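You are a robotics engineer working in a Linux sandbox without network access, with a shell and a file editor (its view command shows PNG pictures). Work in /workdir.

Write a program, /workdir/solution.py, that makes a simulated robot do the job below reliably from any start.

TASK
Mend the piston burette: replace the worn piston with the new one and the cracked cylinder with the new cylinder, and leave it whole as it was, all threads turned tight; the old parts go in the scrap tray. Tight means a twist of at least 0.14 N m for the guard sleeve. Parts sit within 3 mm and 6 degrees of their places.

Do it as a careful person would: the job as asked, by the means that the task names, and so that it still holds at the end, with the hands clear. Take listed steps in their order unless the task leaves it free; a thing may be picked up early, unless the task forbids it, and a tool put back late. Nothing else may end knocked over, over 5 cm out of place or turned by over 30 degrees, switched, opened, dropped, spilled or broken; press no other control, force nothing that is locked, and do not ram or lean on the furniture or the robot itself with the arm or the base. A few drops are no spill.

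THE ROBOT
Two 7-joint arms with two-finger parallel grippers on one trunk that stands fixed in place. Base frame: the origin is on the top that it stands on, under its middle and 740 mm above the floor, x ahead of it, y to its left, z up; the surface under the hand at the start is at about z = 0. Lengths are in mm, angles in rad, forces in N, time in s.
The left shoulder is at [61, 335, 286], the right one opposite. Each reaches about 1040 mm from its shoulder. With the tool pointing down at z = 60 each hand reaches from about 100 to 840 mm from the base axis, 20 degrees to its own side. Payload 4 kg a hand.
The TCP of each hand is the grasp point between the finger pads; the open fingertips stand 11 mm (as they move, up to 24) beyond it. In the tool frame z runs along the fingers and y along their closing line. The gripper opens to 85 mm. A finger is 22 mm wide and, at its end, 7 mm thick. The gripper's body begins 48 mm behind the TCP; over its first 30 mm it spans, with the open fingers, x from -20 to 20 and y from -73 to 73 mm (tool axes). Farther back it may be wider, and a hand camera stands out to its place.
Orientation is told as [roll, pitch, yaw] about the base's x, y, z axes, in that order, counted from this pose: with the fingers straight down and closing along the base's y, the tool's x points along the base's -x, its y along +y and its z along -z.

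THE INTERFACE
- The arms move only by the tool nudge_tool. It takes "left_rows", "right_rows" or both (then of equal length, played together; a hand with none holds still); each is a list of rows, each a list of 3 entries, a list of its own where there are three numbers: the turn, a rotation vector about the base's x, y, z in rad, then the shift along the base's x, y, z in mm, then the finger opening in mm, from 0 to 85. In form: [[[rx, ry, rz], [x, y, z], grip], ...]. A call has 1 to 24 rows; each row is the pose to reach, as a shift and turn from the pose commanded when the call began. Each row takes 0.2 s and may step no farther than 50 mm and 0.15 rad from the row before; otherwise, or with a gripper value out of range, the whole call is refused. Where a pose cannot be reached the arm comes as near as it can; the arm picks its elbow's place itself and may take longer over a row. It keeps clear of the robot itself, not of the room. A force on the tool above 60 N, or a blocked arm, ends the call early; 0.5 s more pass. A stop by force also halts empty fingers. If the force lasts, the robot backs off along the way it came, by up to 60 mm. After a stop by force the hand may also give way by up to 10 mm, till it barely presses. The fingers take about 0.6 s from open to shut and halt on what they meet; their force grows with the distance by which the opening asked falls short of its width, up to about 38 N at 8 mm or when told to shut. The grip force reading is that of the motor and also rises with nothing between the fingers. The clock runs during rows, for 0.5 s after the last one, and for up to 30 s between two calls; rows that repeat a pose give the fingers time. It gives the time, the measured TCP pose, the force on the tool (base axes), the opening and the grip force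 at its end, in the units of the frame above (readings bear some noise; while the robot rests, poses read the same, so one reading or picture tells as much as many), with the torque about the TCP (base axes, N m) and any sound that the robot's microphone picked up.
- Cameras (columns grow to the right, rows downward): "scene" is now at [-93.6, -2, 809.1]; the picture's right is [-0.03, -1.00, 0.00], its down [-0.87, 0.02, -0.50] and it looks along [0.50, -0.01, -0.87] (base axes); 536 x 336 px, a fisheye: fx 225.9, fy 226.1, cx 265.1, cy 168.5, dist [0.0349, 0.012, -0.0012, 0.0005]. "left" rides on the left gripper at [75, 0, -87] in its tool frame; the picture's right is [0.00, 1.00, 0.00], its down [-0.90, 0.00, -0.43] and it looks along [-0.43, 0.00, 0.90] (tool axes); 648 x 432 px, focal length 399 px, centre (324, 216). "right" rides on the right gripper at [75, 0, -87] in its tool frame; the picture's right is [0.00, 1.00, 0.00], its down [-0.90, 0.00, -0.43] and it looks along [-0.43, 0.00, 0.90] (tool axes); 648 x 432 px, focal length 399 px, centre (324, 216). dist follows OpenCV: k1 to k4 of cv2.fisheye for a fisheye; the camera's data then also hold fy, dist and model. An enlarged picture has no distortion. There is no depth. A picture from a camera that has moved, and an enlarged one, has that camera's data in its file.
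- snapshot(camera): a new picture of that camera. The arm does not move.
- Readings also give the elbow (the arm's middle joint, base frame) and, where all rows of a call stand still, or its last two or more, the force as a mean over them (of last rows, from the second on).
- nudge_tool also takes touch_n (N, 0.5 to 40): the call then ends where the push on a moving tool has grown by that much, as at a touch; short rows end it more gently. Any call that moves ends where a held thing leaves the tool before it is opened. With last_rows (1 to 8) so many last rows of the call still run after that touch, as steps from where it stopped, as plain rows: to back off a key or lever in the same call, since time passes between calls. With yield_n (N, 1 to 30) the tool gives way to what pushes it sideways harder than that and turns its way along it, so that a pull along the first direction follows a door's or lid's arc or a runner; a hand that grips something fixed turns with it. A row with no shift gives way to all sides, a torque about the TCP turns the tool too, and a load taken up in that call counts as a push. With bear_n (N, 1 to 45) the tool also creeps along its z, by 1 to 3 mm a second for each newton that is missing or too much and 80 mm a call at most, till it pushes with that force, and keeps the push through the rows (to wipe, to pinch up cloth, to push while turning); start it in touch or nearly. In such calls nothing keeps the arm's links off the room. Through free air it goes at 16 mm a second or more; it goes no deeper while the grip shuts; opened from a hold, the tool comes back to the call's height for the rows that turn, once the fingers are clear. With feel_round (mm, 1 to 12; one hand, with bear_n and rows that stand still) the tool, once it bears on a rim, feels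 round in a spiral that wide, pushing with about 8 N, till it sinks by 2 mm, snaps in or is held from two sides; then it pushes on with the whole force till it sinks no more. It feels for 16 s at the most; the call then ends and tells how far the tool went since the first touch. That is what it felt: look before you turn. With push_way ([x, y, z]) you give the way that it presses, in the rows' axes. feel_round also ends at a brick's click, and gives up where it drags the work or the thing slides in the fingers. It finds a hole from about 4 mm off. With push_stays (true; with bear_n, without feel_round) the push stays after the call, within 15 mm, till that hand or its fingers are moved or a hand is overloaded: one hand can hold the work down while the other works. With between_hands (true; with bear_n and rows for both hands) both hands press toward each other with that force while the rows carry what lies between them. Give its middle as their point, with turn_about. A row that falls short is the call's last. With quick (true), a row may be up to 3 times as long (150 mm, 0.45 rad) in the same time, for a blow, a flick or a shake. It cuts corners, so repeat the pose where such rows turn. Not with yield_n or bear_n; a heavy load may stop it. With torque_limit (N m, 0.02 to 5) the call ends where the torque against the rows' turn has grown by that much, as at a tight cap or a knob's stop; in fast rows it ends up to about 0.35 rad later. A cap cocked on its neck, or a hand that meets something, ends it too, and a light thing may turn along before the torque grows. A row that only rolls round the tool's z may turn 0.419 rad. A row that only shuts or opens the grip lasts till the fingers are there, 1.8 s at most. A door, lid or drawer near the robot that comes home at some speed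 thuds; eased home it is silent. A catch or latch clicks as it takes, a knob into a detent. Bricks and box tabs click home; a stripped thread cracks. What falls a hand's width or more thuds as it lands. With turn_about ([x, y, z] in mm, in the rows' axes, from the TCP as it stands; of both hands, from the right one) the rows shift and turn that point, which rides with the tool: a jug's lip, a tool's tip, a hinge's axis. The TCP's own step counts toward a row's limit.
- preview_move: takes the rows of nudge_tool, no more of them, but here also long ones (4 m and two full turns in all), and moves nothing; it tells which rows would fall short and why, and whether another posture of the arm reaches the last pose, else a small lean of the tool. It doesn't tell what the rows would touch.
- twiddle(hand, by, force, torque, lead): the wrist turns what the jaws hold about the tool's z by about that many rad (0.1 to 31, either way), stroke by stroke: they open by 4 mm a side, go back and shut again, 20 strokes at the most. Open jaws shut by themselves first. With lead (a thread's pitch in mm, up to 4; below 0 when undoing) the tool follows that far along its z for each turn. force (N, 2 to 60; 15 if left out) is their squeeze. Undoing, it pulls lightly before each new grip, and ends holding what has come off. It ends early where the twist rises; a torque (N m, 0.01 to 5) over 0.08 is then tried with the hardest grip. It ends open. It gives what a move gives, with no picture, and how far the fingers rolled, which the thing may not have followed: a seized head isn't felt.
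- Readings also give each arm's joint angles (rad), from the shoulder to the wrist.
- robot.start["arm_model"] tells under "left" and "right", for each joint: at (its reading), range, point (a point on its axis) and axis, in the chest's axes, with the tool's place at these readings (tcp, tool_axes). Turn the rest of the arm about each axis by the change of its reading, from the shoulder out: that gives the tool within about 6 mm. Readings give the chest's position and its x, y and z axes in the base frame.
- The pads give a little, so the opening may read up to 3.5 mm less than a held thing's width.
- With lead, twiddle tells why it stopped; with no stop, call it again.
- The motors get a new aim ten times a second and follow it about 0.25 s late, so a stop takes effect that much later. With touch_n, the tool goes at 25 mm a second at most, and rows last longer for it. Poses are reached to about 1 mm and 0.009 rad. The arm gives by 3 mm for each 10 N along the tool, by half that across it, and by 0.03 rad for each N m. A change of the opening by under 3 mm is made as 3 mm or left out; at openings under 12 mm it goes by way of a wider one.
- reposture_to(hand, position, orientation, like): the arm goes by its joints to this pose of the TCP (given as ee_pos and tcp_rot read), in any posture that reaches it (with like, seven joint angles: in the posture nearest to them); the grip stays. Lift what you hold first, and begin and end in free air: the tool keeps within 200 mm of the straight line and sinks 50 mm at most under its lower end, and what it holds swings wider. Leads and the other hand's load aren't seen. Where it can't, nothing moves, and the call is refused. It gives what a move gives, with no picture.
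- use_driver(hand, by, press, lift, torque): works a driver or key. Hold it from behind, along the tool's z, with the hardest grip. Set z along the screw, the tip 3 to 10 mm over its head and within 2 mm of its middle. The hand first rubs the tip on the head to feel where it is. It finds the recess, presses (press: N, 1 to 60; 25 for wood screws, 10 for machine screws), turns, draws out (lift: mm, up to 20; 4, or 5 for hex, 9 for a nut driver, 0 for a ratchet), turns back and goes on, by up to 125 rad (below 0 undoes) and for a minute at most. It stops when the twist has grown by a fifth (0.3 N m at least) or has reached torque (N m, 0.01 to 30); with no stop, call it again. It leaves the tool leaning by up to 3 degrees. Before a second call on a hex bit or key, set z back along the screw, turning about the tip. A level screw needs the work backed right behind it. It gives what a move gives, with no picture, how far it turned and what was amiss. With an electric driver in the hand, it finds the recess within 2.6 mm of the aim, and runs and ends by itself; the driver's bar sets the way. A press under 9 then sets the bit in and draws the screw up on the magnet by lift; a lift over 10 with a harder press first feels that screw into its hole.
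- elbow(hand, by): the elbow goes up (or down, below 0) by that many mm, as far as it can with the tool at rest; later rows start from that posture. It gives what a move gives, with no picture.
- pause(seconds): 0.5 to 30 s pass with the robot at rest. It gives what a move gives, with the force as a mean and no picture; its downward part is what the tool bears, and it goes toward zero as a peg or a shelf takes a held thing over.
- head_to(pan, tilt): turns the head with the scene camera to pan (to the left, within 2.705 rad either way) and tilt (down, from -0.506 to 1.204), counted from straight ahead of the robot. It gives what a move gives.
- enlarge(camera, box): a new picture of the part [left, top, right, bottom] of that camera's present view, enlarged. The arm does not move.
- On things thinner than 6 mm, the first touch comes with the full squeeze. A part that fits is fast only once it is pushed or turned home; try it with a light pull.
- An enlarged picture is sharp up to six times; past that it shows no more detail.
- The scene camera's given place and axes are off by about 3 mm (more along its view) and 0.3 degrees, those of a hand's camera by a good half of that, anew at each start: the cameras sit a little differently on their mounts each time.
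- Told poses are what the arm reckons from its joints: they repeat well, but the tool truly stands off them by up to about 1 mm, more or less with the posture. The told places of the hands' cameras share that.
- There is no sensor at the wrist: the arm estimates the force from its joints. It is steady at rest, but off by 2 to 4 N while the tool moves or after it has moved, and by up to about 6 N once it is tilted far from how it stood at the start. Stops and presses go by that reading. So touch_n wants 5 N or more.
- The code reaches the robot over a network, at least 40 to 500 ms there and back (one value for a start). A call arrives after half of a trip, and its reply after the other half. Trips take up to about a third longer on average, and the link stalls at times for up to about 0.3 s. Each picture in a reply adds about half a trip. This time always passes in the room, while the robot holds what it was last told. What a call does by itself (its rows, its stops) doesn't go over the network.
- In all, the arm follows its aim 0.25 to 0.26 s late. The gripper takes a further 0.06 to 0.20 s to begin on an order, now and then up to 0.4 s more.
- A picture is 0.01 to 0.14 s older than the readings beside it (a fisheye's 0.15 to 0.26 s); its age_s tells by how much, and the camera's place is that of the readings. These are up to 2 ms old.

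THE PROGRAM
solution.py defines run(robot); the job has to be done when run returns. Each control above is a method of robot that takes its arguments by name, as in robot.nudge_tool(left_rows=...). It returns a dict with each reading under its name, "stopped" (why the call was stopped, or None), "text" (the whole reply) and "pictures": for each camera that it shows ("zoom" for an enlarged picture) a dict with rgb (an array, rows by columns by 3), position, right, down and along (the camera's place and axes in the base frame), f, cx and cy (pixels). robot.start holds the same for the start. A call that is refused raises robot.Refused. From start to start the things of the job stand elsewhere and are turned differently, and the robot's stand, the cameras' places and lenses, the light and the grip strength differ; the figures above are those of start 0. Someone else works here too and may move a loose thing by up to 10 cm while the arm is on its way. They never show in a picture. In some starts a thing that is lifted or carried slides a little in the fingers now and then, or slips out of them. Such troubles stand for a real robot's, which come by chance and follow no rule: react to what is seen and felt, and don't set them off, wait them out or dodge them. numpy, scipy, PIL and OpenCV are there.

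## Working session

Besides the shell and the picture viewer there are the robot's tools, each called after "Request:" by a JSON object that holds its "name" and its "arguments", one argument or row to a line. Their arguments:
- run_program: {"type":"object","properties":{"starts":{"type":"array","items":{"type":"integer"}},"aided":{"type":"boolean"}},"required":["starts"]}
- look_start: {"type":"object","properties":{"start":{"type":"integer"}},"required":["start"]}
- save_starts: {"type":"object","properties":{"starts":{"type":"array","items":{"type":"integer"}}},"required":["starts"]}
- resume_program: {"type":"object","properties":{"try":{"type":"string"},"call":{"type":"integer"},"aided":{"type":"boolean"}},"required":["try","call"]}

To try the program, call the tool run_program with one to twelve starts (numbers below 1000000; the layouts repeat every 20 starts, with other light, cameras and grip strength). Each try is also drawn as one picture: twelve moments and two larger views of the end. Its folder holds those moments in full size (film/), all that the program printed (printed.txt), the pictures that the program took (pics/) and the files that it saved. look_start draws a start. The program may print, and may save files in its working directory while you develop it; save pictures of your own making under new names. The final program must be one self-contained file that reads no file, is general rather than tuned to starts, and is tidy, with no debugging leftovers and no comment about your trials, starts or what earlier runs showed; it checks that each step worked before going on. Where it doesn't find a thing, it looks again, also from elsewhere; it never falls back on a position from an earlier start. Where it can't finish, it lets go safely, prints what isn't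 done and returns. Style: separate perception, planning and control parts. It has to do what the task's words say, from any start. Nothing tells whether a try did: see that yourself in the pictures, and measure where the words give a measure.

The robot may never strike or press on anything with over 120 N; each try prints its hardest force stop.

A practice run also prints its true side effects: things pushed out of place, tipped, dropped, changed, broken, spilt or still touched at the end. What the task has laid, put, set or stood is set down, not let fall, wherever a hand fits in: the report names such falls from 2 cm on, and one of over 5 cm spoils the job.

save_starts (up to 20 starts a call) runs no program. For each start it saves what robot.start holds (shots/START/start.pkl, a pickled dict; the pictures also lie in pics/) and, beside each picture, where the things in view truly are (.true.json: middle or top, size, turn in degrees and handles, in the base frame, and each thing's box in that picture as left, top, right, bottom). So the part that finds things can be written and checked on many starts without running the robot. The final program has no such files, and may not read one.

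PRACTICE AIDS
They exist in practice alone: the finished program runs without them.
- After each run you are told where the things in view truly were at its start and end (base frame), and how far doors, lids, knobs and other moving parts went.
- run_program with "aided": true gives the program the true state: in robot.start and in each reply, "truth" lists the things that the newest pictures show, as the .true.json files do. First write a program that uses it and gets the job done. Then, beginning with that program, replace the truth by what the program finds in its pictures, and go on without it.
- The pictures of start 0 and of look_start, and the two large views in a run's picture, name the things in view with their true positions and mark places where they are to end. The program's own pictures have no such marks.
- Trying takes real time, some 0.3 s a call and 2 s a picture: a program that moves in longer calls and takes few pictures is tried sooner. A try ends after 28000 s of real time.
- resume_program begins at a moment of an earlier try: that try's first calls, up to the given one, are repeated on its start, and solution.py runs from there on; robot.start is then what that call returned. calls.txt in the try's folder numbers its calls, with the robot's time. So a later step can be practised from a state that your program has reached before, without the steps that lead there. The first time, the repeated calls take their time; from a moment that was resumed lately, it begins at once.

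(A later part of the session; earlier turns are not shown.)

```bash
cd /workdir; wc -l src/*.py dev/*.py; cat src/a_geometry.py
```

```text
  238 src/a_geometry.py
  306 src/b_perception.py
  240 src/c_planning.py
  169 src/d_control.py
  309 src/e_job.py
   14 dev/index.py
   48 dev/lib0.py
   31 dev/log.py
   17 dev/mont.py
   15 dev/moves.py
   22 dev/ortho.py
   83 dev/p1.py
   40 dev/p2.py
   23 dev/p3.py
   14 dev/q.py
   20 dev/q1.py
   16 dev/q1b.py
    9 dev/q1c.py
    8 dev/q1d.py
   20 dev/q1e.py
   17 dev/q1f.py
   19 dev/q2.py
   14 dev/q3.py
   28 dev/q4.py
   12 dev/q5.py
   30 dev/q6.py
    4 dev/shots.py
   13 dev/t1.py
   22 dev/t2.py
   33 dev/t3.py
   18 dev/t4.py
   52 dev/truth_eyes.py
   13 dev/v1.py
    7 dev/v2.py
   12 dev/v3.py
   16 dev/wrap.py
 1952 total
"""Mend a piston burette with a two-armed robot.

The guard sleeve is unscrewed, the valve head is set aside, the cracked cylinder and the worn
piston go into the scrap tray, and the burette is built up again with the new parts.

Parts of this file: geometry, perception, planning, control, and the job itself.
Lengths are in mm, angles in rad, forces in N, all in the base frame unless stated otherwise.
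"""
from dataclasses import dataclass, field, replace
from itertools import islice, product

import cv2
import numpy as np
from scipy import ndimage
from scipy.optimize import minimize
from scipy.spatial.transform import Rotation

# ======================================================================================
# Geometry
# ======================================================================================

UP = np.array([0.0, 0.0, 1.0])


class Failure(Exception):
    """The job cannot be finished."""


class Setback(Exception):
    """A step went wrong in a way that another try can put right."""


def length(vectors):
    return np.linalg.norm(vectors, axis=-1)


def unit(vectors):
    return vectors / np.maximum(length(vectors), 1e-9)[..., None]


def wrap(angle):
    return (angle + np.pi) % (2 * np.pi) - np.pi


def level(heading):
    """Horizontal unit vectors."""
    return np.stack([np.cos(heading), np.sin(heading), np.zeros_like(heading)], -1)


def bearing(vectors):
    return np.arctan2(vectors[..., 1], vectors[..., 0])


def at_height(point, z):
    return np.array([point[0], point[1], z], float)


def grid(*ranges):
    """All combinations of the given values, one in each row."""
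    return np.stack(np.meshgrid(*ranges, indexing="ij"), -1).reshape(-1, len(ranges)).astype(float)


def around(reach, step):
    """Values from -reach to reach, zero among them."""
    return step * np.arange(-(reach // step), reach // step + 1)


def tool_axes(yaw, tilt):
    """Tool axes (as columns) for a turn about the vertical and a lean about the closing line."""
    yaw, tilt = np.broadcast_arrays(np.asarray(yaw, float), np.asarray(tilt, float))
    ahead, sin, cos = level(yaw), np.sin(tilt)[..., None], np.cos(tilt)[..., None]
    return np.stack([sin * UP - cos * ahead, level(yaw + np.pi / 2), -sin * ahead - cos * UP], -1)


def fingertip(opening):
    """How far the fingertips stand beyond the TCP."""
    return 24.0 - 13.0 * (opening / 85.0) ** 2.5


@dataclass(frozen=True)
class Stance:
    """A pose of the tool whose closing line is level; the fields may be arrays of such poses."""
    position: np.ndarray
    yaw: float
    tilt: float = 0.0

    @property
    def axes(self):
        return tool_axes(self.yaw, self.tilt)

    def shifted(self, shift):
        return replace(self, position=self.position + shift)

    def __getitem__(self, index):
        return Stance(self.position[index], self.yaw[index], self.tilt[index])


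@dataclass(frozen=True)
class Pose:
    """Where a round part is: the middle of its foot, and its axis from foot to top.
    Both fields may be arrays of such poses."""
    foot: np.ndarray
    axis: np.ndarray = field(default_factory=UP.copy)

    @property
    def upright(self):
        return self.axis[2] > 0.9

    def at(self, height):
        return self.foot + np.multiply.outer(height, self.axis)

    def __getitem__(self, index):
        return Pose(self.foot[index], self.axis[index])

    def seen_from(self, tool):
        return Pose((self.foot - tool.position) @ tool.axes, self.axis @ tool.axes)

    def carried_by(self, tool):
        return Pose(tool.position + tool.axes @ self.foot, tool.axes @ self.axis)


@dataclass(frozen=True)
class Place:
    """Where a square thing stands on the bench; the heading is that of its long side."""
    centre: np.ndarray
    heading: float

    @property
    def axes(self):
        return np.stack([level(self.heading), level(self.heading + np.pi / 2), UP], -1)

    def local(self, points):
        return (points - self.centre) @ self.axes

    def world(self, points):
        return self.centre + points @ self.axes.T


@dataclass(frozen=True)
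class Part:
    """A round part. Its seat and its mouth are heights of its foot above the bench: when it is
    home, and when it first meets what it goes onto. The pinch is measured from its foot."""
    name: str
    radius: float
    height: float
    seat: float
    mouth: float
    pinch: float

    @property
    def opening(self):
        return 2 * self.radius + 16.0


SLEEVE = Part("guard sleeve", 25.0, 89.0, 47.0, 143.0, 71.0)
HEAD = Part("valve head", 14.0, 36.0, 107.0, 115.0, 21.0)
OLD_CYLINDER = Part("cracked cylinder", 13.0, 70.0, 45.0, 87.0, 55.0)
NEW_CYLINDER = replace(OLD_CYLINDER, name="new cylinder")
OLD_PISTON = Part("worn piston", 10.0, 26.0, 61.0, 75.0, 20.0)
NEW_PISTON = replace(OLD_PISTON, name="new piston")

BASE_SIZE = np.array([120.0, 110.0, 40.0])
BASE_TABS = np.array([168.0, 24.0, 7.0])
BOSS_RADIUS, BOSS_TOP = 19.5, 55.0
ROD_RADIUS, ROD_TOP = 3.5, 75.0
TRAY_SIZE, TRAY_FLOOR = np.array([150.0, 120.0, 28.0]), 4.0
LEAFLET_SIZE, LEAFLET_LEAN = np.array([420.0, 193.0, 265.0]), 0.59
THREAD_PITCH, THREAD_TURNS = 2.0, 3.0


def to_segment(points, start, end):
    start, span = np.asarray(start, float), np.subtract(end, start)
    share = np.clip((points - start) @ span / (span @ span), 0, 1)
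    return length(points - start - share[..., None] * span)


def to_solid(excess):
    """Signed distance from a solid, given how far points lie beyond each pair of its faces."""
    return length(np.maximum(excess, 0)) + np.minimum(excess.max(-1), 0)


def to_box(local, size):
    return to_solid(np.abs(local - UP * size[2] / 2) - size / 2)


def to_round(points, pose, radius, height):
    offset = points - pose.at(height / 2)
    along = offset @ pose.axis
    across = length(offset - along[..., None] * pose.axis)
    return to_solid(np.stack([across - radius, np.abs(along) - height / 2], -1))


def to_tray_wall(local):
    across = np.abs(to_solid(np.abs(local[..., :2]) - (TRAY_SIZE[:2] / 2 - 2)))
    return to_solid(np.stack([across - 3, local[..., 2] - TRAY_SIZE[2]], -1))


def to_leaflet(local):
    """The leaflet leans back from its front edge; the room behind it counts as solid."""
    front = (local[..., 2] * LEAFLET_LEAN - local[..., 1] - LEAFLET_SIZE[1] / 2) / np.hypot(1, LEAFLET_LEAN)
    return np.maximum(to_box(local, LEAFLET_SIZE), front) - 8


@dataclass
class Scene:
    """What is known of the bench. A part is in `parts` while it is neither held nor lost."""
    burette: Place
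    tray: Place
    leaflet: Place
    parts: dict = field(default_factory=dict)

    def seat(self, part):
        return Pose(at_height(self.burette.centre, part.seat))

    def on_burette(self, pose):
        return length((pose.foot - self.burette.centre)[:2]) < 8 and pose.upright

    def in_tray(self, points):
        return (np.abs(self.tray.local(points))[..., :2] < TRAY_SIZE[:2] / 2).all(-1)

    def ground(self, points):
        """Height of what a loose part would rest on at these places."""
        on_base = (np.abs(self.burette.local(points))[..., :2] < BASE_SIZE[:2] / 2).all(-1)
        return np.where(on_base, BASE_SIZE[2], np.where(self.in_tray(points), TRAY_FLOOR, 0.0))

    def distance(self, points, skip=()):
        """Distance of points from all that stands on the bench."""
        boss, on_base = Pose(self.burette.centre), self.burette.local(points)
        distances = [to_box(on_base, BASE_SIZE), to_box(on_base, BASE_TABS),
                     to_tray_wall(self.tray.local(points)), to_leaflet(self.leaflet.local(points))]
        if "boss" not in skip:
            distances += [to_round(points, boss, BOSS_RADIUS, BOSS_TOP),
                          to_round(points, boss, ROD_RADIUS, ROD_TOP)]
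        distances += [to_round(points, pose, part.radius, part.height)
                      for part, pose in self.parts.items() if part not in skip]
        return np.min(distances, axis=0)
```

```bash
cd /workdir; cat src/b_perception.py
```

```text
# ======================================================================================
# Perception
# ======================================================================================

FAINTEST_EDGE = 1.0


class Picture:
    """A picture without distortion, and the edges in it."""

    def __init__(self, data, offset=0.0):
        self.shades = data["rgb"].astype(np.float32)
        self.position = np.array(data["position"]) + offset
        self.axes = np.stack([data["right"], data["down"], data["along"]], -1)
        self.focal, self.middle = data["f"], np.array([data["cx"], data["cy"]])
        self._edges = {}

    def pixels(self, points):
        local = (points - self.position) @ self.axes
        return local[..., :2] / np.maximum(local[..., 2:], 1.0) * self.focal + self.middle

    def shows(self, points):
        pixels = self.pixels(points)
        return ((pixels > 0) & (pixels < self.shades.shape[1::-1])).all(-1)

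    def point(self, pixel, z):
        """The point at that height which shows in a pixel."""
        ray = self.axes @ np.append((pixel - self.middle) / self.focal, 1.0)
        return self.position + ray * (z - self.position[2]) / ray[2]

    def scale(self, point):
        """Pixels to the mm at a point."""
        return self.focal / length(point - self.position)

    @staticmethod
    def sample(values, pixels):
        return cv2.remap(values, pixels.astype(np.float32), None, cv2.INTER_LINEAR)

    def edges(self, blur):
        """The direction across each edge as a doubled angle, of about unit length where it is clear."""
        blur = round(2 * blur) / 2
        if blur in self._edges:
            return self._edges[blur]
        if blur > 0:
            self._edges[blur] = cv2.GaussianBlur(self.edges(0), (0, 0), blur)
        else:
            smooth = cv2.GaussianBlur(self.shades, (0, 0), 1.0)
            across, down = (cv2.Sobel(smooth, cv2.CV_32F, *order, scale=0.2) for order in ((1, 0), (0, 1)))
            doubled = np.dstack([(across ** 2 - down ** 2).sum(-1), (2 * across * down).sum(-1)])
            strength = length(doubled)
            weight = 0.55 * (strength + FAINTEST_EDGE ** 2 + 2 * np.median(strength)) ** -0.9
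            self._edges[blur] = (doubled * weight[..., None]).astype(np.float32)
        return self._edges[blur]

    def agreement(self, points, tangents, blur):
        """For bits of lines in space: near 1 where an edge runs along them, about 0 elsewhere."""
        pixels = self.pixels(points)
        across, down = np.moveaxis(unit(self.pixels(points + tangents) - pixels), -1, 0)
        found = self.sample(self.edges(blur), pixels)
        return found[..., 0] * (down ** 2 - across ** 2) - found[..., 1] * 2 * across * down


def climb(score, count, step):
    """The numbers near zero at which a score has its peak."""
    simplex = np.vstack([np.zeros(count), step * np.eye(count)])
    options = {"initial_simplex": simplex, "xatol": step / 20, "fatol": 1.0}
    return minimize(lambda numbers: -score(numbers), simplex[0], method="Nelder-Mead", options=options).x


class Outline:
    """The edges of a round part.

    A ring is a radius, a height, and the side from which all of it shows (1 from the top, -1 from
    the foot, 0 from neither). A wall is a radius and two heights. A disc hides what is behind it.
    """

    def __init__(self, rings, walls, discs=()):
        turns = (np.arange(28) + 0.5) * np.pi / 14
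        bits = [(radius, height, turn, side, 0) for radius, height, side in rings for turn in turns]
        bits += [(radius, height, 0, 0, flank) for radius, low, high in walls for flank in (-1, 1)
                 for height in np.arange(low + 1.5, high, 3.0)]
        self.bits, self.discs = np.array(bits).T, discs
        self.rim = np.array(rings)[:, :2]

    def foot_clearance(self, axis):
        """Height of the foot above the ground that the part rests on."""
        return np.max(self.rim[:, 0] * length(axis[:2]) - self.rim[:, 1] * axis[2])

    def trace(self, poses, eye):
        """Points and tangents of the edges for each pose, and which of them the eye can see."""
        radius, height, turn, side, flank = self.bits
        foot, axis = np.broadcast_arrays(np.atleast_2d(poses.foot), poses.axis)
        above = ((eye - foot) * axis).sum(-1, keepdims=True)
        toward = eye - foot - above * axis
        away = length(toward)[:, None]
        frame = np.stack([toward / away, np.cross(axis, toward / away), axis], 1)
        turn = turn + flank * np.arccos(np.minimum(radius / away, 1))
        cos, sin, height = np.cos(turn), np.sin(turn), np.broadcast_to(height, turn.shape)
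        points = foot[:, None] + np.stack([radius * cos, radius * sin, height], -1) @ frame
        tangents = np.where(flank[:, None] != 0, UP, np.stack([-sin, cos, 0 * cos], -1)) @ frame
        seen = (away * cos > radius - 0.01) | (side * (above - height) > 0)
        for disc_radius, disc_height in self.discs:
            share = (disc_height - height) / (above - height)
            passing = np.hypot(radius * cos + share * (away - radius * cos), radius * sin * (1 - share))
            seen &= (share <= 0) | (share > 1) | (passing > disc_radius - 0.3)
        return points, tangents, seen

    def scores(self, picture, poses, blur):
        """How well the picture bears out each of these poses."""
        points, tangents, seen = self.trace(poses, picture.position)
        return (picture.agreement(points, tangents, blur) * seen).sum(-1) / np.maximum(seen.sum(-1), 1)


PISTON_OUTLINE = Outline(
    rings=[(9.9, 0.5, -1), (9.9, 16.5, 0), (9.9, 17.6, 0), (9.9, 20.5, 0), (9.9, 21.6, 0),
           (9.9, 24.4, 1), (8.45, 25.8, 1)],
    walls=[(9.9, 0, 24.5)])
CYLINDER_OUTLINE = Outline(
    rings=[(13, 0.7, -1), (10.2, 0.7, -1), (13, 69.3, 1), (10.2, 69.3, 1)]
    + [(13.05, height, 0) for height in (15, 25, 35, 45, 55)],
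    walls=[(12.95, 0, 70)])
OUTLINES = {
    OLD_PISTON: PISTON_OUTLINE, NEW_PISTON: PISTON_OUTLINE,
    OLD_CYLINDER: CYLINDER_OUTLINE, NEW_CYLINDER: CYLINDER_OUTLINE,
    HEAD: Outline(
        rings=[(10, 0.7, -1), (13.8, 8.4, -1), (13.6, 19.7, 1), (4.95, 20.2, 0), (4.95, 34.3, 1), (3.45, 35.8, 1)],
        walls=[(10, 0, 8), (13.85, 8, 20), (4.95, 20, 35)], discs=[(13.8, 8.4), (13.6, 19.7)]),
    SLEEVE: Outline(
        rings=[(25.55, 1.4, -1), (25.05, 14.7, 0), (23.75, 15.2, 0), (25.35, 80.6, 0), (24.85, 89, 1), (6.45, 89, 1)],
        walls=[(25.55, 0, 14), (23.45, 14, 80), (25.55, 80, 89)], discs=[(25.35, 80.6)]),
}


class Panel:
    """A flat rectangle that belongs to a square thing, given by its middle and half of two sides."""

    def __init__(self, middle, along, across):
        half = np.array([along, across], float)
        corners = middle + np.array([[1, 1], [-1, 1], [-1, -1], [1, -1]]) @ half
        sides = np.roll(corners, -1, axis=0) - corners
        self.middle, self.size = middle, length(half[0])
        self.border = (corners + np.linspace(0.05, 0.95, 20)[:, None, None] * sides).reshape(-1, 3)
        self.tangents = np.tile(unit(sides), (20, 1))
        shares = grid(*2 * [[-1.2, -1.1, -0.9, -0.75, -0.3, 0.3, 0.75, 0.9, 1.1, 1.2]])
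        self.area, inside = middle + shares @ half, np.abs(shares).max(-1) < 1
        self.contrast = unit(inside - inside.mean())

    def scores(self, picture, values, places, blur):
        """For rows of x, y and turn along the rim: how well edges follow the border, and values fill it."""
        turns = Rotation.from_rotvec(np.outer(-places[:, 2] / self.size, UP)).as_matrix()
        centres = places[:, None] * [1, 1, 0]
        found = picture.sample(values, picture.pixels(centres + self.area @ turns))
        edges = picture.agreement(centres + self.border @ turns, self.tangents @ turns, blur)
        return (edges.mean(-1) + unit(found - found.mean(-1, keepdims=True)) @ self.contrast) / 2

    def locate(self, picture, values, guesses, reach):
        """The best place within reach of one of the guesses, after its score."""
        def score(place, blur):
            return self.scores(picture, values, place[None], blur)[0]

        step, fits = reach / 6, []
        headings = np.arange(0, 2 * np.pi * self.size, max(step, 4))
        for x, y, _ in guesses:
            places = grid(x + around(reach, step), y + around(reach, step), headings)
            rough = np.concatenate([self.scores(picture, values, batch, step / 4)
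                                    for batch in np.array_split(places, 20)])
            for place in places[np.argsort(-rough)[:6]]:
                for blur in (step / 5, 0.5):
                    place = place + climb(lambda change: score(place + change, blur), 3, step / 2 + 1)
                fits.append((score(place, 0.5), Place(at_height(place, 0), wrap(place[2] / self.size))))
        return max(fits, key=lambda fit: fit[0])


BASE_TOP = Panel(BASE_SIZE[2] * UP, *np.diag(BASE_SIZE / 2)[:2])
TRAY_RIM = Panel(TRAY_SIZE[2] * UP, *np.diag(TRAY_SIZE / 2)[:2])
LEAFLET_RISE = np.array([0, LEAFLET_LEAN, 1]) * LEAFLET_SIZE[2] / 2
LEAFLET_FACE = Panel(LEAFLET_RISE - [0, LEAFLET_SIZE[1] / 2, 0], [LEAFLET_SIZE[0] / 2, 0, 0], LEAFLET_RISE)


def blobs(values, size, count):
    """The pixels at which patches of about that size stand out most."""
    values = cv2.GaussianBlur(values, (0, 0), size) - cv2.GaussianBlur(values, (0, 0), 2 * size)
    rows, columns = np.nonzero(values == ndimage.maximum_filter(values, 4 * size))
    return np.c_[columns, rows][np.argsort(-values[rows, columns])[:count]]


def find_furniture(picture):
    """The burette, the scrap tray and the leaflet in a view of the whole bench, each after its score."""
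    def guesses(values, size, count, z):
        return [picture.point(pixel, z) for pixel in blobs(values, size, count)]

    red, light, blue = (np.ascontiguousarray(channel) for channel in np.moveaxis(picture.shades, -1, 0))
    redness, blueness = red - np.maximum(light, blue), blue - np.maximum(light, red)
    paper = ndimage.grey_closing(light, 7)
    ink = cv2.GaussianBlur((paper - light) * (paper > np.median(light)), (0, 0), 3).clip(4, 10)
    return (BASE_TOP.locate(picture, light, guesses(blueness, 2, 6, HEAD.seat + HEAD.height), 9),
            TRAY_RIM.locate(picture, redness, guesses(redness, 12, 1, TRAY_SIZE[2]), 20),
            LEAFLET_FACE.locate(picture, paper + 10 * ink, guesses(ink, 40, 2, LEAFLET_RISE[2]), 72))


def varied(part, pose, change):
    """Poses that differ by a shift of the part's middle and a change of its axis, six numbers in all."""
    axis = unit(pose.axis + change[..., 3:])
    return Pose(pose.at(part.height / 2) + change[..., :3] - part.height / 2 * axis, axis)


def stacked(poses):
    return Pose(np.vstack([pose.foot for pose in poses]), np.vstack([pose.axis for pose in poses]))


class Finder:
    """Finds one part in one picture, from rough to fine. Its axis may swing about the hinge."""

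    def __init__(self, picture, part, hinge=UP):
        self.picture, self.part, self.hinge, self.outline = picture, part, hinge, OUTLINES[part]

    def _scores(self, poses, blur):
        middle = np.atleast_2d(poses.at(self.part.height / 2)).mean(0)
        return self.outline.scores(self.picture, poses, blur * self.picture.scale(middle))

    def _ways(self, pose):
        """Changes of pose that each move the outline about a mm; the first goes along the line of sight."""
        ray = unit(pose.at(self.part.height / 2) - self.picture.position)
        sideways = unit(np.cross(ray, self.picture.axes[:, 1]))
        ways = [np.r_[shift, 0, 0, 0] for shift in (3 * ray, sideways, np.cross(ray, sideways))]
        swing = np.cross(self.hinge, pose.axis)
        return np.array(ways + [np.r_[0, 0, 0, 3 * swing / self.part.height]] * int(length(swing) > 0.3))

    def _likeliest(self, poses, blur, count):
        """Those of many poses that the picture bears out best, no two of them alike."""
        batches = np.array_split(np.arange(len(poses.foot)), len(poses.foot) // 1000 + 1)
        scores = np.concatenate([self._scores(poses[batch], blur) for batch in batches])
        for _ in range(min(count, len(scores))):
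            best = scores.argmax()
            yield poses[best]
            scores[(length(poses.foot - poses.foot[best]) < 3) & (poses.axis @ poses.axis[best] > 0.98)] = -1

    def _neighbours(self, pose):
        ways = self._ways(pose)[1:]
        steps = [around(2, 1), around(2, 1), around(3, 1.5)][:len(ways)]
        return varied(self.part, pose, grid(*steps) @ ways)

    def _sharpened(self, pose):
        def score(numbers, blur):
            return self._scores(varied(self.part, pose, numbers @ ways), blur)[0] - (numbers[0] / 25) ** 2

        ways = self._ways(pose)
        numbers = np.zeros(len(ways))
        for blur, step in ((0.4, 0.6), (0.12, 0.25)):
            numbers = numbers + climb(lambda change: score(numbers + change, blur), len(ways), step)
        return score(numbers, 0.12), varied(self.part, pose, numbers @ ways)

    def find(self, poses):
        """The best pose near any of these, which may be 4 mm apart, after its score."""
        if len(poses.foot) == 0:
            return 0.0, None
        near = stacked([self._neighbours(pose) for pose in self._likeliest(poses, 1.4, 40)])
        return max(map(self._sharpened, self._likeliest(near, 0.4, 4)), key=lambda fit: fit[0])

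    def _at_height(self, pose, z):
        """The pose moved along the line of sight until its foot is that high."""
        ray = pose.at(self.part.height / 2) - self.picture.position
        return Pose(pose.foot + ray * (z - pose.foot[2]) / ray[2], pose.axis)

    def _open_places(self, scene, centre, reach):
        """Places near the centre where the part has room, would be in sight, and edges show."""
        places = at_height(centre, 0) + grid(around(reach, 4), around(reach, 4), [0])
        places[:, 2] = scene.ground(places)
        middles = places + self.part.radius * UP
        busy = length(self.picture.edges(0))
        busy = cv2.GaussianBlur(busy, (0, 0), self.part.radius * self.picture.scale(centre))
        busy = self.picture.sample(busy, self.picture.pixels(middles)[:, None])[:, 0]
        sight = middles + np.arange(0, 300, 20)[:, None, None] * unit(self.picture.position - middles)
        free = (scene.distance(middles) > self.part.radius - 9) & (to_leaflet(scene.leaflet.local(sight)).min(0) > -8)
        order = np.argsort(-busy)
        return places[order[free[order]][:1500]]

    def on_ground(self, scene, centre, reach, axes):
        """Finds the part resting within reach of a place, its axis about like one of these."""
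        places = self._open_places(scene, centre, reach)
        poses = []
        for axis in axes:
            shift = at_height(-self.part.height / 2 * axis, self.outline.foot_clearance(axis))
            poses.append(Pose(places + shift, np.tile(axis, (len(places), 1))))
        score, pose = self.find(stacked(poses))
        if pose is None:
            return score, pose
        ground = scene.ground(pose.at(self.part.height / 2))
        return score, self._at_height(pose, ground + self.outline.foot_clearance(pose.axis))

    def on_burette(self, scene):
        """Finds the part on the axis of the burette, at whatever height it is."""
        seat = scene.seat(self.part)
        feet = seat.at(np.arange(0, min(self.part.mouth - self.part.seat, 40) + 4, 3))
        score, pose = self.find(Pose(feet, np.tile(UP, (len(feet), 1))))
        ray = (pose.at(self.part.height / 2) - self.picture.position)
        share = (seat.foot - pose.foot)[:2] @ ray[:2] / (ray[:2] @ ray[:2] + 0.1 * ray[2] ** 2)
        return score, Pose(pose.foot + share * ray)


def attitudes(part):
    """The axes with which a part can come to rest."""
    ring = level(np.arange(24) * np.pi / 12)
    if part == HEAD:
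        return np.vstack([UP, ring, unit(ring - 0.6 * UP)])
    return np.vstack([UP, ring[:12]] if part in (OLD_CYLINDER, NEW_CYLINDER) else [UP, -UP, ring])
```

```bash
cd /workdir; cat src/c_planning.py
```

```text
# ======================================================================================
# Planning
# ======================================================================================

TRUNK = [((0, 0, 0), (0, 0, 100), 55), ((-100, 0, 100), (55, 0, 100), 32),
         ((30, 0, 110), (-95, 0, 760), 35), ((-95, 0, 810), (-95, 0, 811), 85)]
PINCH_DEPTH = 10.0
CRUISE = 100.0
HOVER = 14.0
GAP = 4.0
YAWS = np.arange(36) * np.pi / 18
TILTS = np.radians([0, -15, 15, -30, 30, -42, 45, 60])


def hand_spheres(opening):
    """The hand as rows of x, y, z and radius in the tool frame."""
    tip, half = fingertip(opening), opening / 2
    finger = [(x, half + 3.5, tip - back, 4.5) for x in (-7, 0, 7) for back in (4, 14, 26)]
    finger += [(x, half + 11, tip - 28, 9) for x in (-5, 5)]
    finger += [(0, half + 13, tip - 42, 14), (0, half + 13, tip - 58, 18),
               (0, 30 + 0.27 * opening, -62, 21), (0, 28 + 0.15 * opening, -85, 22)]
    body = [(0, 0, -73, 25), (0, 0, -105, 42)] + [(0, 0, -z, 48) for z in (140, 180, 220, 265, 310)]
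    camera = [(78, y, -100, 22) for y in (-24, 0, 24)] + [(50, 0, -118, 18)]
    return np.array(finger + [(x, -y, z, r) for x, y, z, r in finger] + body + camera)


def part_spheres(part, pose):
    """A part as spheres along its axis and points round both of its ends."""
    first = unit(np.cross(pose.axis, [0.0, 1.0, 0.0]))
    turns = np.arange(8)[:, None] * np.pi / 4
    ring = part.radius * (np.cos(turns) * first + np.sin(turns) * np.cross(pose.axis, first))
    rims = np.vstack([pose.foot + ring, pose.at(part.height) + ring])
    core = pose.at(np.linspace(part.radius, part.height - part.radius, 4))
    return np.vstack([np.c_[rims, np.zeros(16)], np.c_[core, np.full(4, part.radius)]])


def eased_steps(distance, angle, pace):
    """Shares of a leg, one for each row, so that it starts and ends slowly."""
    count = int(np.ceil(1.5 * max(distance / pace, angle / 0.135, 0.5)))
    return (1 - np.cos(np.pi * np.arange(1, count + 1) / count)) / 2


def leg(start, end, pace=40.0, about=None):
    """Stances from one to another: on a straight line, or swinging about a vertical axis."""
    turn, lean = end.yaw - start.yaw, end.tilt - start.tilt
    distance = length(end.position - start.position)
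    share = eased_steps(distance if about is None else 1.3 * distance, np.hypot(turn, lean), pace)
    position = start.position + np.outer(share, end.position - start.position)
    if about is not None:
        first, last = (start.position - about)[:2], (end.position - about)[:2]
        heading = bearing(first) + share * wrap(bearing(last) - bearing(first))
        radius = length(first) + share * (length(last) - length(first))
        position[:, :2] = about[:2] + radius[:, None] * level(heading)[:, :2]
    return Stance(position, start.yaw + share * turn, start.tilt + share * lean)


def joined(paths):
    return Stance(*(np.concatenate([getattr(path, name) for path in paths]) for name in ("position", "yaw", "tilt")))


class Linkage:
    """An arm as upper arm, forearm and hand, with the elbow held as high as it goes."""
    ELBOW_BEND = (0.45, 2.44)
    WRIST_BEND = (0.3, 1.95)
    WRIST_SWING = 1.5
    ROLL = 2.55

    def __init__(self, model, chest):
        points = np.array(model["point"])
        self.shoulder = at_height(points[0], points[1][2]) + chest
        self.upper = length(points[3] - points[1])
        self.fore = length(points[5] - points[3])
        self.hand = length(np.array(model["tcp"]) - points[5])
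        self.roll_sign = np.sign(np.dot(model["axis"][6], model["tool_axes"][2]))
        foot = at_height(self.shoulder, 0)
        self.column = [(foot, self.shoulder - 60 * UP, 47), (foot - [25, 0, 0], foot + [-25, 0, 100], 42),
                       (self.shoulder - 10 * UP, self.shoulder, 62)]
        self.rest = Stance(self.shoulder + [480, 0, 315], np.pi, 0.9)

    def posture(self, position, axes):
        """Elbow, wrist, roll of the last joint, and how far the other joints are from their ends."""
        along = axes[..., 2]
        wrist = position - self.hand * along
        outward = unit(wrist - self.shoulder)
        upward = unit(UP - outward * outward[..., 2:])
        square = length(wrist - self.shoulder) ** 2 - self.upper ** 2 - self.fore ** 2
        bend = np.arccos(np.clip(square / (2 * self.upper * self.fore), -1, 1))
        rise = np.arctan2(self.fore * np.sin(bend), self.upper + self.fore * np.cos(bend))[..., None]
        elbow = self.shoulder + self.upper * (np.cos(rise) * outward + np.sin(rise) * upward)
        forearm = unit(wrist - elbow)
        hinge = unit(np.cross(forearm, along))
        wrist_bend = np.arccos(np.clip((forearm * along).sum(-1), -1, 1))
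        swing = np.arccos(np.clip((hinge * np.cross(upward, outward)).sum(-1), -1, 1))
        neutral = np.cross(along, hinge)
        roll = np.arctan2(-(neutral * axes[..., 1]).sum(-1), (neutral * axes[..., 0]).sum(-1))
        slack = np.min([bend - self.ELBOW_BEND[0], self.ELBOW_BEND[1] - bend,
                        wrist_bend - self.WRIST_BEND[0], self.WRIST_BEND[1] - wrist_bend,
                        self.WRIST_SWING - swing], axis=0)
        return elbow, wrist, roll, slack

    def resting_links(self):
        elbow, wrist, _, _ = self.posture(self.rest.position, self.rest.axes)
        return [(self.shoulder - 20 * UP, self.shoulder + 40 * UP, 85), (self.shoulder, elbow, 70),
                (elbow, wrist, 60), (wrist, self.rest.position, 80)]


class Planner:
    """Chooses stances and paths for one arm while the other one rests."""

    def __init__(self, scene, arm, other):
        self.scene, self.arm, self.other = scene, arm, other
        self.robot = TRUNK + arm.column + other.column + other.resting_links()

    def distance(self, points, skip=()):
        to_robot = np.min([to_segment(points, a, b) - radius for a, b, radius in self.robot], axis=0)
        return np.minimum(to_robot, self.scene.distance(points, skip))

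    def judge(self, stances, spheres, skip=()):
        """For each stance: its clearance (below zero if the arm cannot take it), and a cost."""
        axes = stances.axes
        elbow, wrist, roll, slack = self.arm.posture(stances.position, axes)
        forearm = wrist[:, None] + np.linspace(0.2, 1, 5)[:, None] * (elbow - wrist)[:, None]
        centres = stances.position[:, None] + spheres[:, :3] @ axes.transpose(0, 2, 1)
        centres, radii = np.hstack([centres, forearm]), np.r_[spheres[:, 3], np.full(5, 48.0)]
        gaps = self.distance(centres, skip) - radii
        possible = (slack > 0) & (np.abs(roll) < self.arm.ROLL) & ((centres[..., 2] - radii).min(-1) > 1.5)
        cost = np.exp(-gaps.clip(0) / 10).sum(-1) + 0.15 * roll ** 2 + 2 * np.exp(-8 * slack.clip(0))
        return np.where(possible, gaps.min(-1), -1.0), cost

    def ranked(self, stances, opening, rise, skip, extra_cost=0.0):
        """Those stances that can be entered from straight above, the best one first."""
        spheres = hand_spheres(opening + 2)
        judged = [self.judge(stances.shifted(share * rise * UP), spheres, skip) for share in (0, 0.5, 1)]
        cruising = self.arm.posture(stances.position + (CRUISE + 10) * UP, stances.axes)[3] > 0
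        clear = cruising & (np.min([gap for gap, _ in judged], axis=0) > GAP)
        cost = judged[0][1] + judged[2][1] + extra_cost
        return [stances[index] for index in np.argsort(cost) if clear[index]]

    def _excused(self, part, pose):
        """What the fingers may come close to when they are at this part."""
        if not self.scene.on_burette(pose):
            return [part]
        return [part, "boss"] + [other for other, at in self.scene.parts.items() if self.scene.on_burette(at)]

    def rise(self, part, pose):
        """How far above its place the hand hovers, so that both it and the part are free."""
        if self.scene.on_burette(pose):
            return max(part.mouth - part.seat, part.height - part.pinch + 14) + HOVER
        top = part.height - part.pinch if abs(pose.axis[2]) > 0.7 else part.radius
        return top + 18 + HOVER

    def grasps(self, part, pose, tilt):
        """Stances that pinch a part across its axis."""
        standing = abs(pose.axis[2]) > 0.7
        yaws = YAWS if standing else bearing(pose.axis) + np.array([0, np.pi])
        point = pose.at(part.height - part.pinch if pose.axis[2] < -0.7 else part.pinch)
        pad = (fingertip(2 * part.radius) - PINCH_DEPTH) * np.cos(tilt) + 11 * abs(np.sin(tilt))
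        point[2] = max(point[2], self.scene.ground(point) + pad + 2.5)
        stances = Stance(point - PINCH_DEPTH * tool_axes(yaws, tilt)[..., 2], yaws, np.full(len(yaws), tilt))
        return self.ranked(stances, part.opening, self.rise(part, pose), self._excused(part, pose))

    def settings(self, part, hold, feet, extra_cost=0.0):
        """Stances that stand the held part upright on one of these places."""
        tilt = np.arctan2(hold.axis[0], -hold.axis[2])
        yaws = np.tile(YAWS, len(feet))
        position = np.repeat(feet, len(YAWS), axis=0) - tool_axes(yaws, tilt) @ hold.foot
        stances = Stance(position, yaws, np.full(len(yaws), tilt))
        goal = Pose(feet[0])
        cost = np.repeat(np.broadcast_to(extra_cost, len(feet)), len(YAWS))
        return self.ranked(stances, part.opening, self.rise(part, goal), self._excused(part, goal), cost)

    def can_carry(self, part, pose, grasp, feet, costs):
        """Whether the part, taken that way, can be stood on one of these places."""
        hold, rest = pose.seen_from(grasp), replace(self.scene, parts=dict(self.scene.parts))
        del rest.parts[part]
        planner = Planner(rest, self.arm, self.other)
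        start, rise = grasp.shifted(self.rise(part, pose) * UP), self.rise(part, Pose(feet[0]))
        return any(next(planner.routes(start, setting.shifted(rise * UP), 2 * part.radius, (part, hold)), False)
                   for setting in planner.settings(part, hold, feet, costs)[:6:3])

    def upright_reach(self, feet):
        """How far from the ends of its joints the arm is over these places, tool pointing down."""
        return np.min([self.arm.posture(feet + z * UP, tool_axes(0.0, 0.0))[3] for z in (30, 200)], axis=0)

    def bench_spots(self, part, count=10):
        """Roomy places near the burette where this arm can take a part upright, with their costs."""
        offsets = np.stack(np.meshgrid(*2 * [np.arange(-260, 261, 20.0)], [0.0]), -1).reshape(-1, 3)
        feet = self.scene.burette.centre + offsets
        room = self.distance(feet + 20 * UP) - part.radius
        overhead = np.min([self.distance(feet + z * UP) for z in (150, 250, 350)], axis=0)
        cost = length(offsets) / 100 + 6 * np.exp(-room / 30) + 6 * np.exp(-(overhead - 50) / 30)
        usable = (room > 20) & (overhead > 70) & (length(offsets) < 265) & (feet[:, 0] > 70)
        usable &= (self.scene.ground(feet) == 0) & (self.upright_reach(feet) > 0.05)
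        order = np.argsort(cost)
        order = order[usable[order]][:count]
        return feet[order], cost[order]

    def tray_spots(self, part):
        """Places in the tray, clear of its walls and of what is in it, with a cost for each."""
        local = np.array(list(product((-36.0, -26.0, 26.0, 36.0), (-18.0, 0.0, 18.0), [TRAY_FLOOR])))
        feet = self.scene.tray.world(local)
        room = self.distance(feet + 10 * UP, [part]) - part.radius
        return feet[room > 12], 3 * np.exp(-room[room > 12] / 20)

    def routes(self, start, goal, opening, load=None):
        """Clear paths that rise, cross over and come down, the most direct ones first."""
        spheres = hand_spheres(opening)
        if load is not None:
            spheres = np.vstack([spheres, part_spheres(*load)])
        ends = joined([leg(start, start), leg(goal, goal)])
        needed = np.clip(self.judge(ends, spheres)[0].min() - 1, 0, 12)
        drop = -((spheres[:, :3] @ ends.axes[:, 2].T).T - spheres[:, 3]).min()
        near = length((goal.position - start.position)[:2]) < 25
        heights = np.array([CRUISE, 160, 220, 300, 360, 0])[[5, 0, 1] if near else slice(None)] + drop
        turns = sorted(wrap(goal.yaw - start.yaw) + 2 * np.pi * np.array([-1, 0, 1]), key=abs)[:2]
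        for height, turn, about, timing in product(heights, turns, (None, self.arm.shoulder), (0, -1, 1)):
            end = replace(goal, yaw=start.yaw + turn)
            first, last = (s.shifted(max(height - s.position[2], 0) * UP) for s in (start, end))
            corner = {0: [], -1: [replace(last, position=first.position)], 1: [replace(first, position=last.position)]}
            stops = [start, first] + corner[timing] + [last, end]
            legs = [(a, b) for a, b in zip(stops, stops[1:])
                    if length(b.position - a.position) + abs(b.yaw - a.yaw) + abs(b.tilt - a.tilt) > 0]
            path = joined([leg(a, b, about=about) for a, b in legs] or [leg(start, end)])
            dense = joined([leg(a, b, 15.0, about) for a, b in legs] or [path])
            if self.judge(dense, spheres)[0].min() >= needed:
                yield path

    def sweep(self, stance, opening):
        """The widest range of yaw through which the hand can turn about the burette."""
        outward = bearing(stance.position - self.arm.shoulder) + np.pi
        yaws = outward + np.arange(-2.4, 2.41, 0.1)
        ring = Stance(np.tile(stance.position, (len(yaws), 1)), yaws, np.zeros(len(yaws)))
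        gaps, _ = self.judge(ring, hand_spheres(opening), self._excused(SLEEVE, self.scene.seat(SLEEVE)))
        runs, count = ndimage.label(gaps > 2 * GAP)
        if count == 0:
            raise Failure("there is no room to turn the hand about the burette")
        widest = yaws[runs == 1 + np.bincount(runs)[1:].argmax()]
        return widest[0], widest[-1]
```

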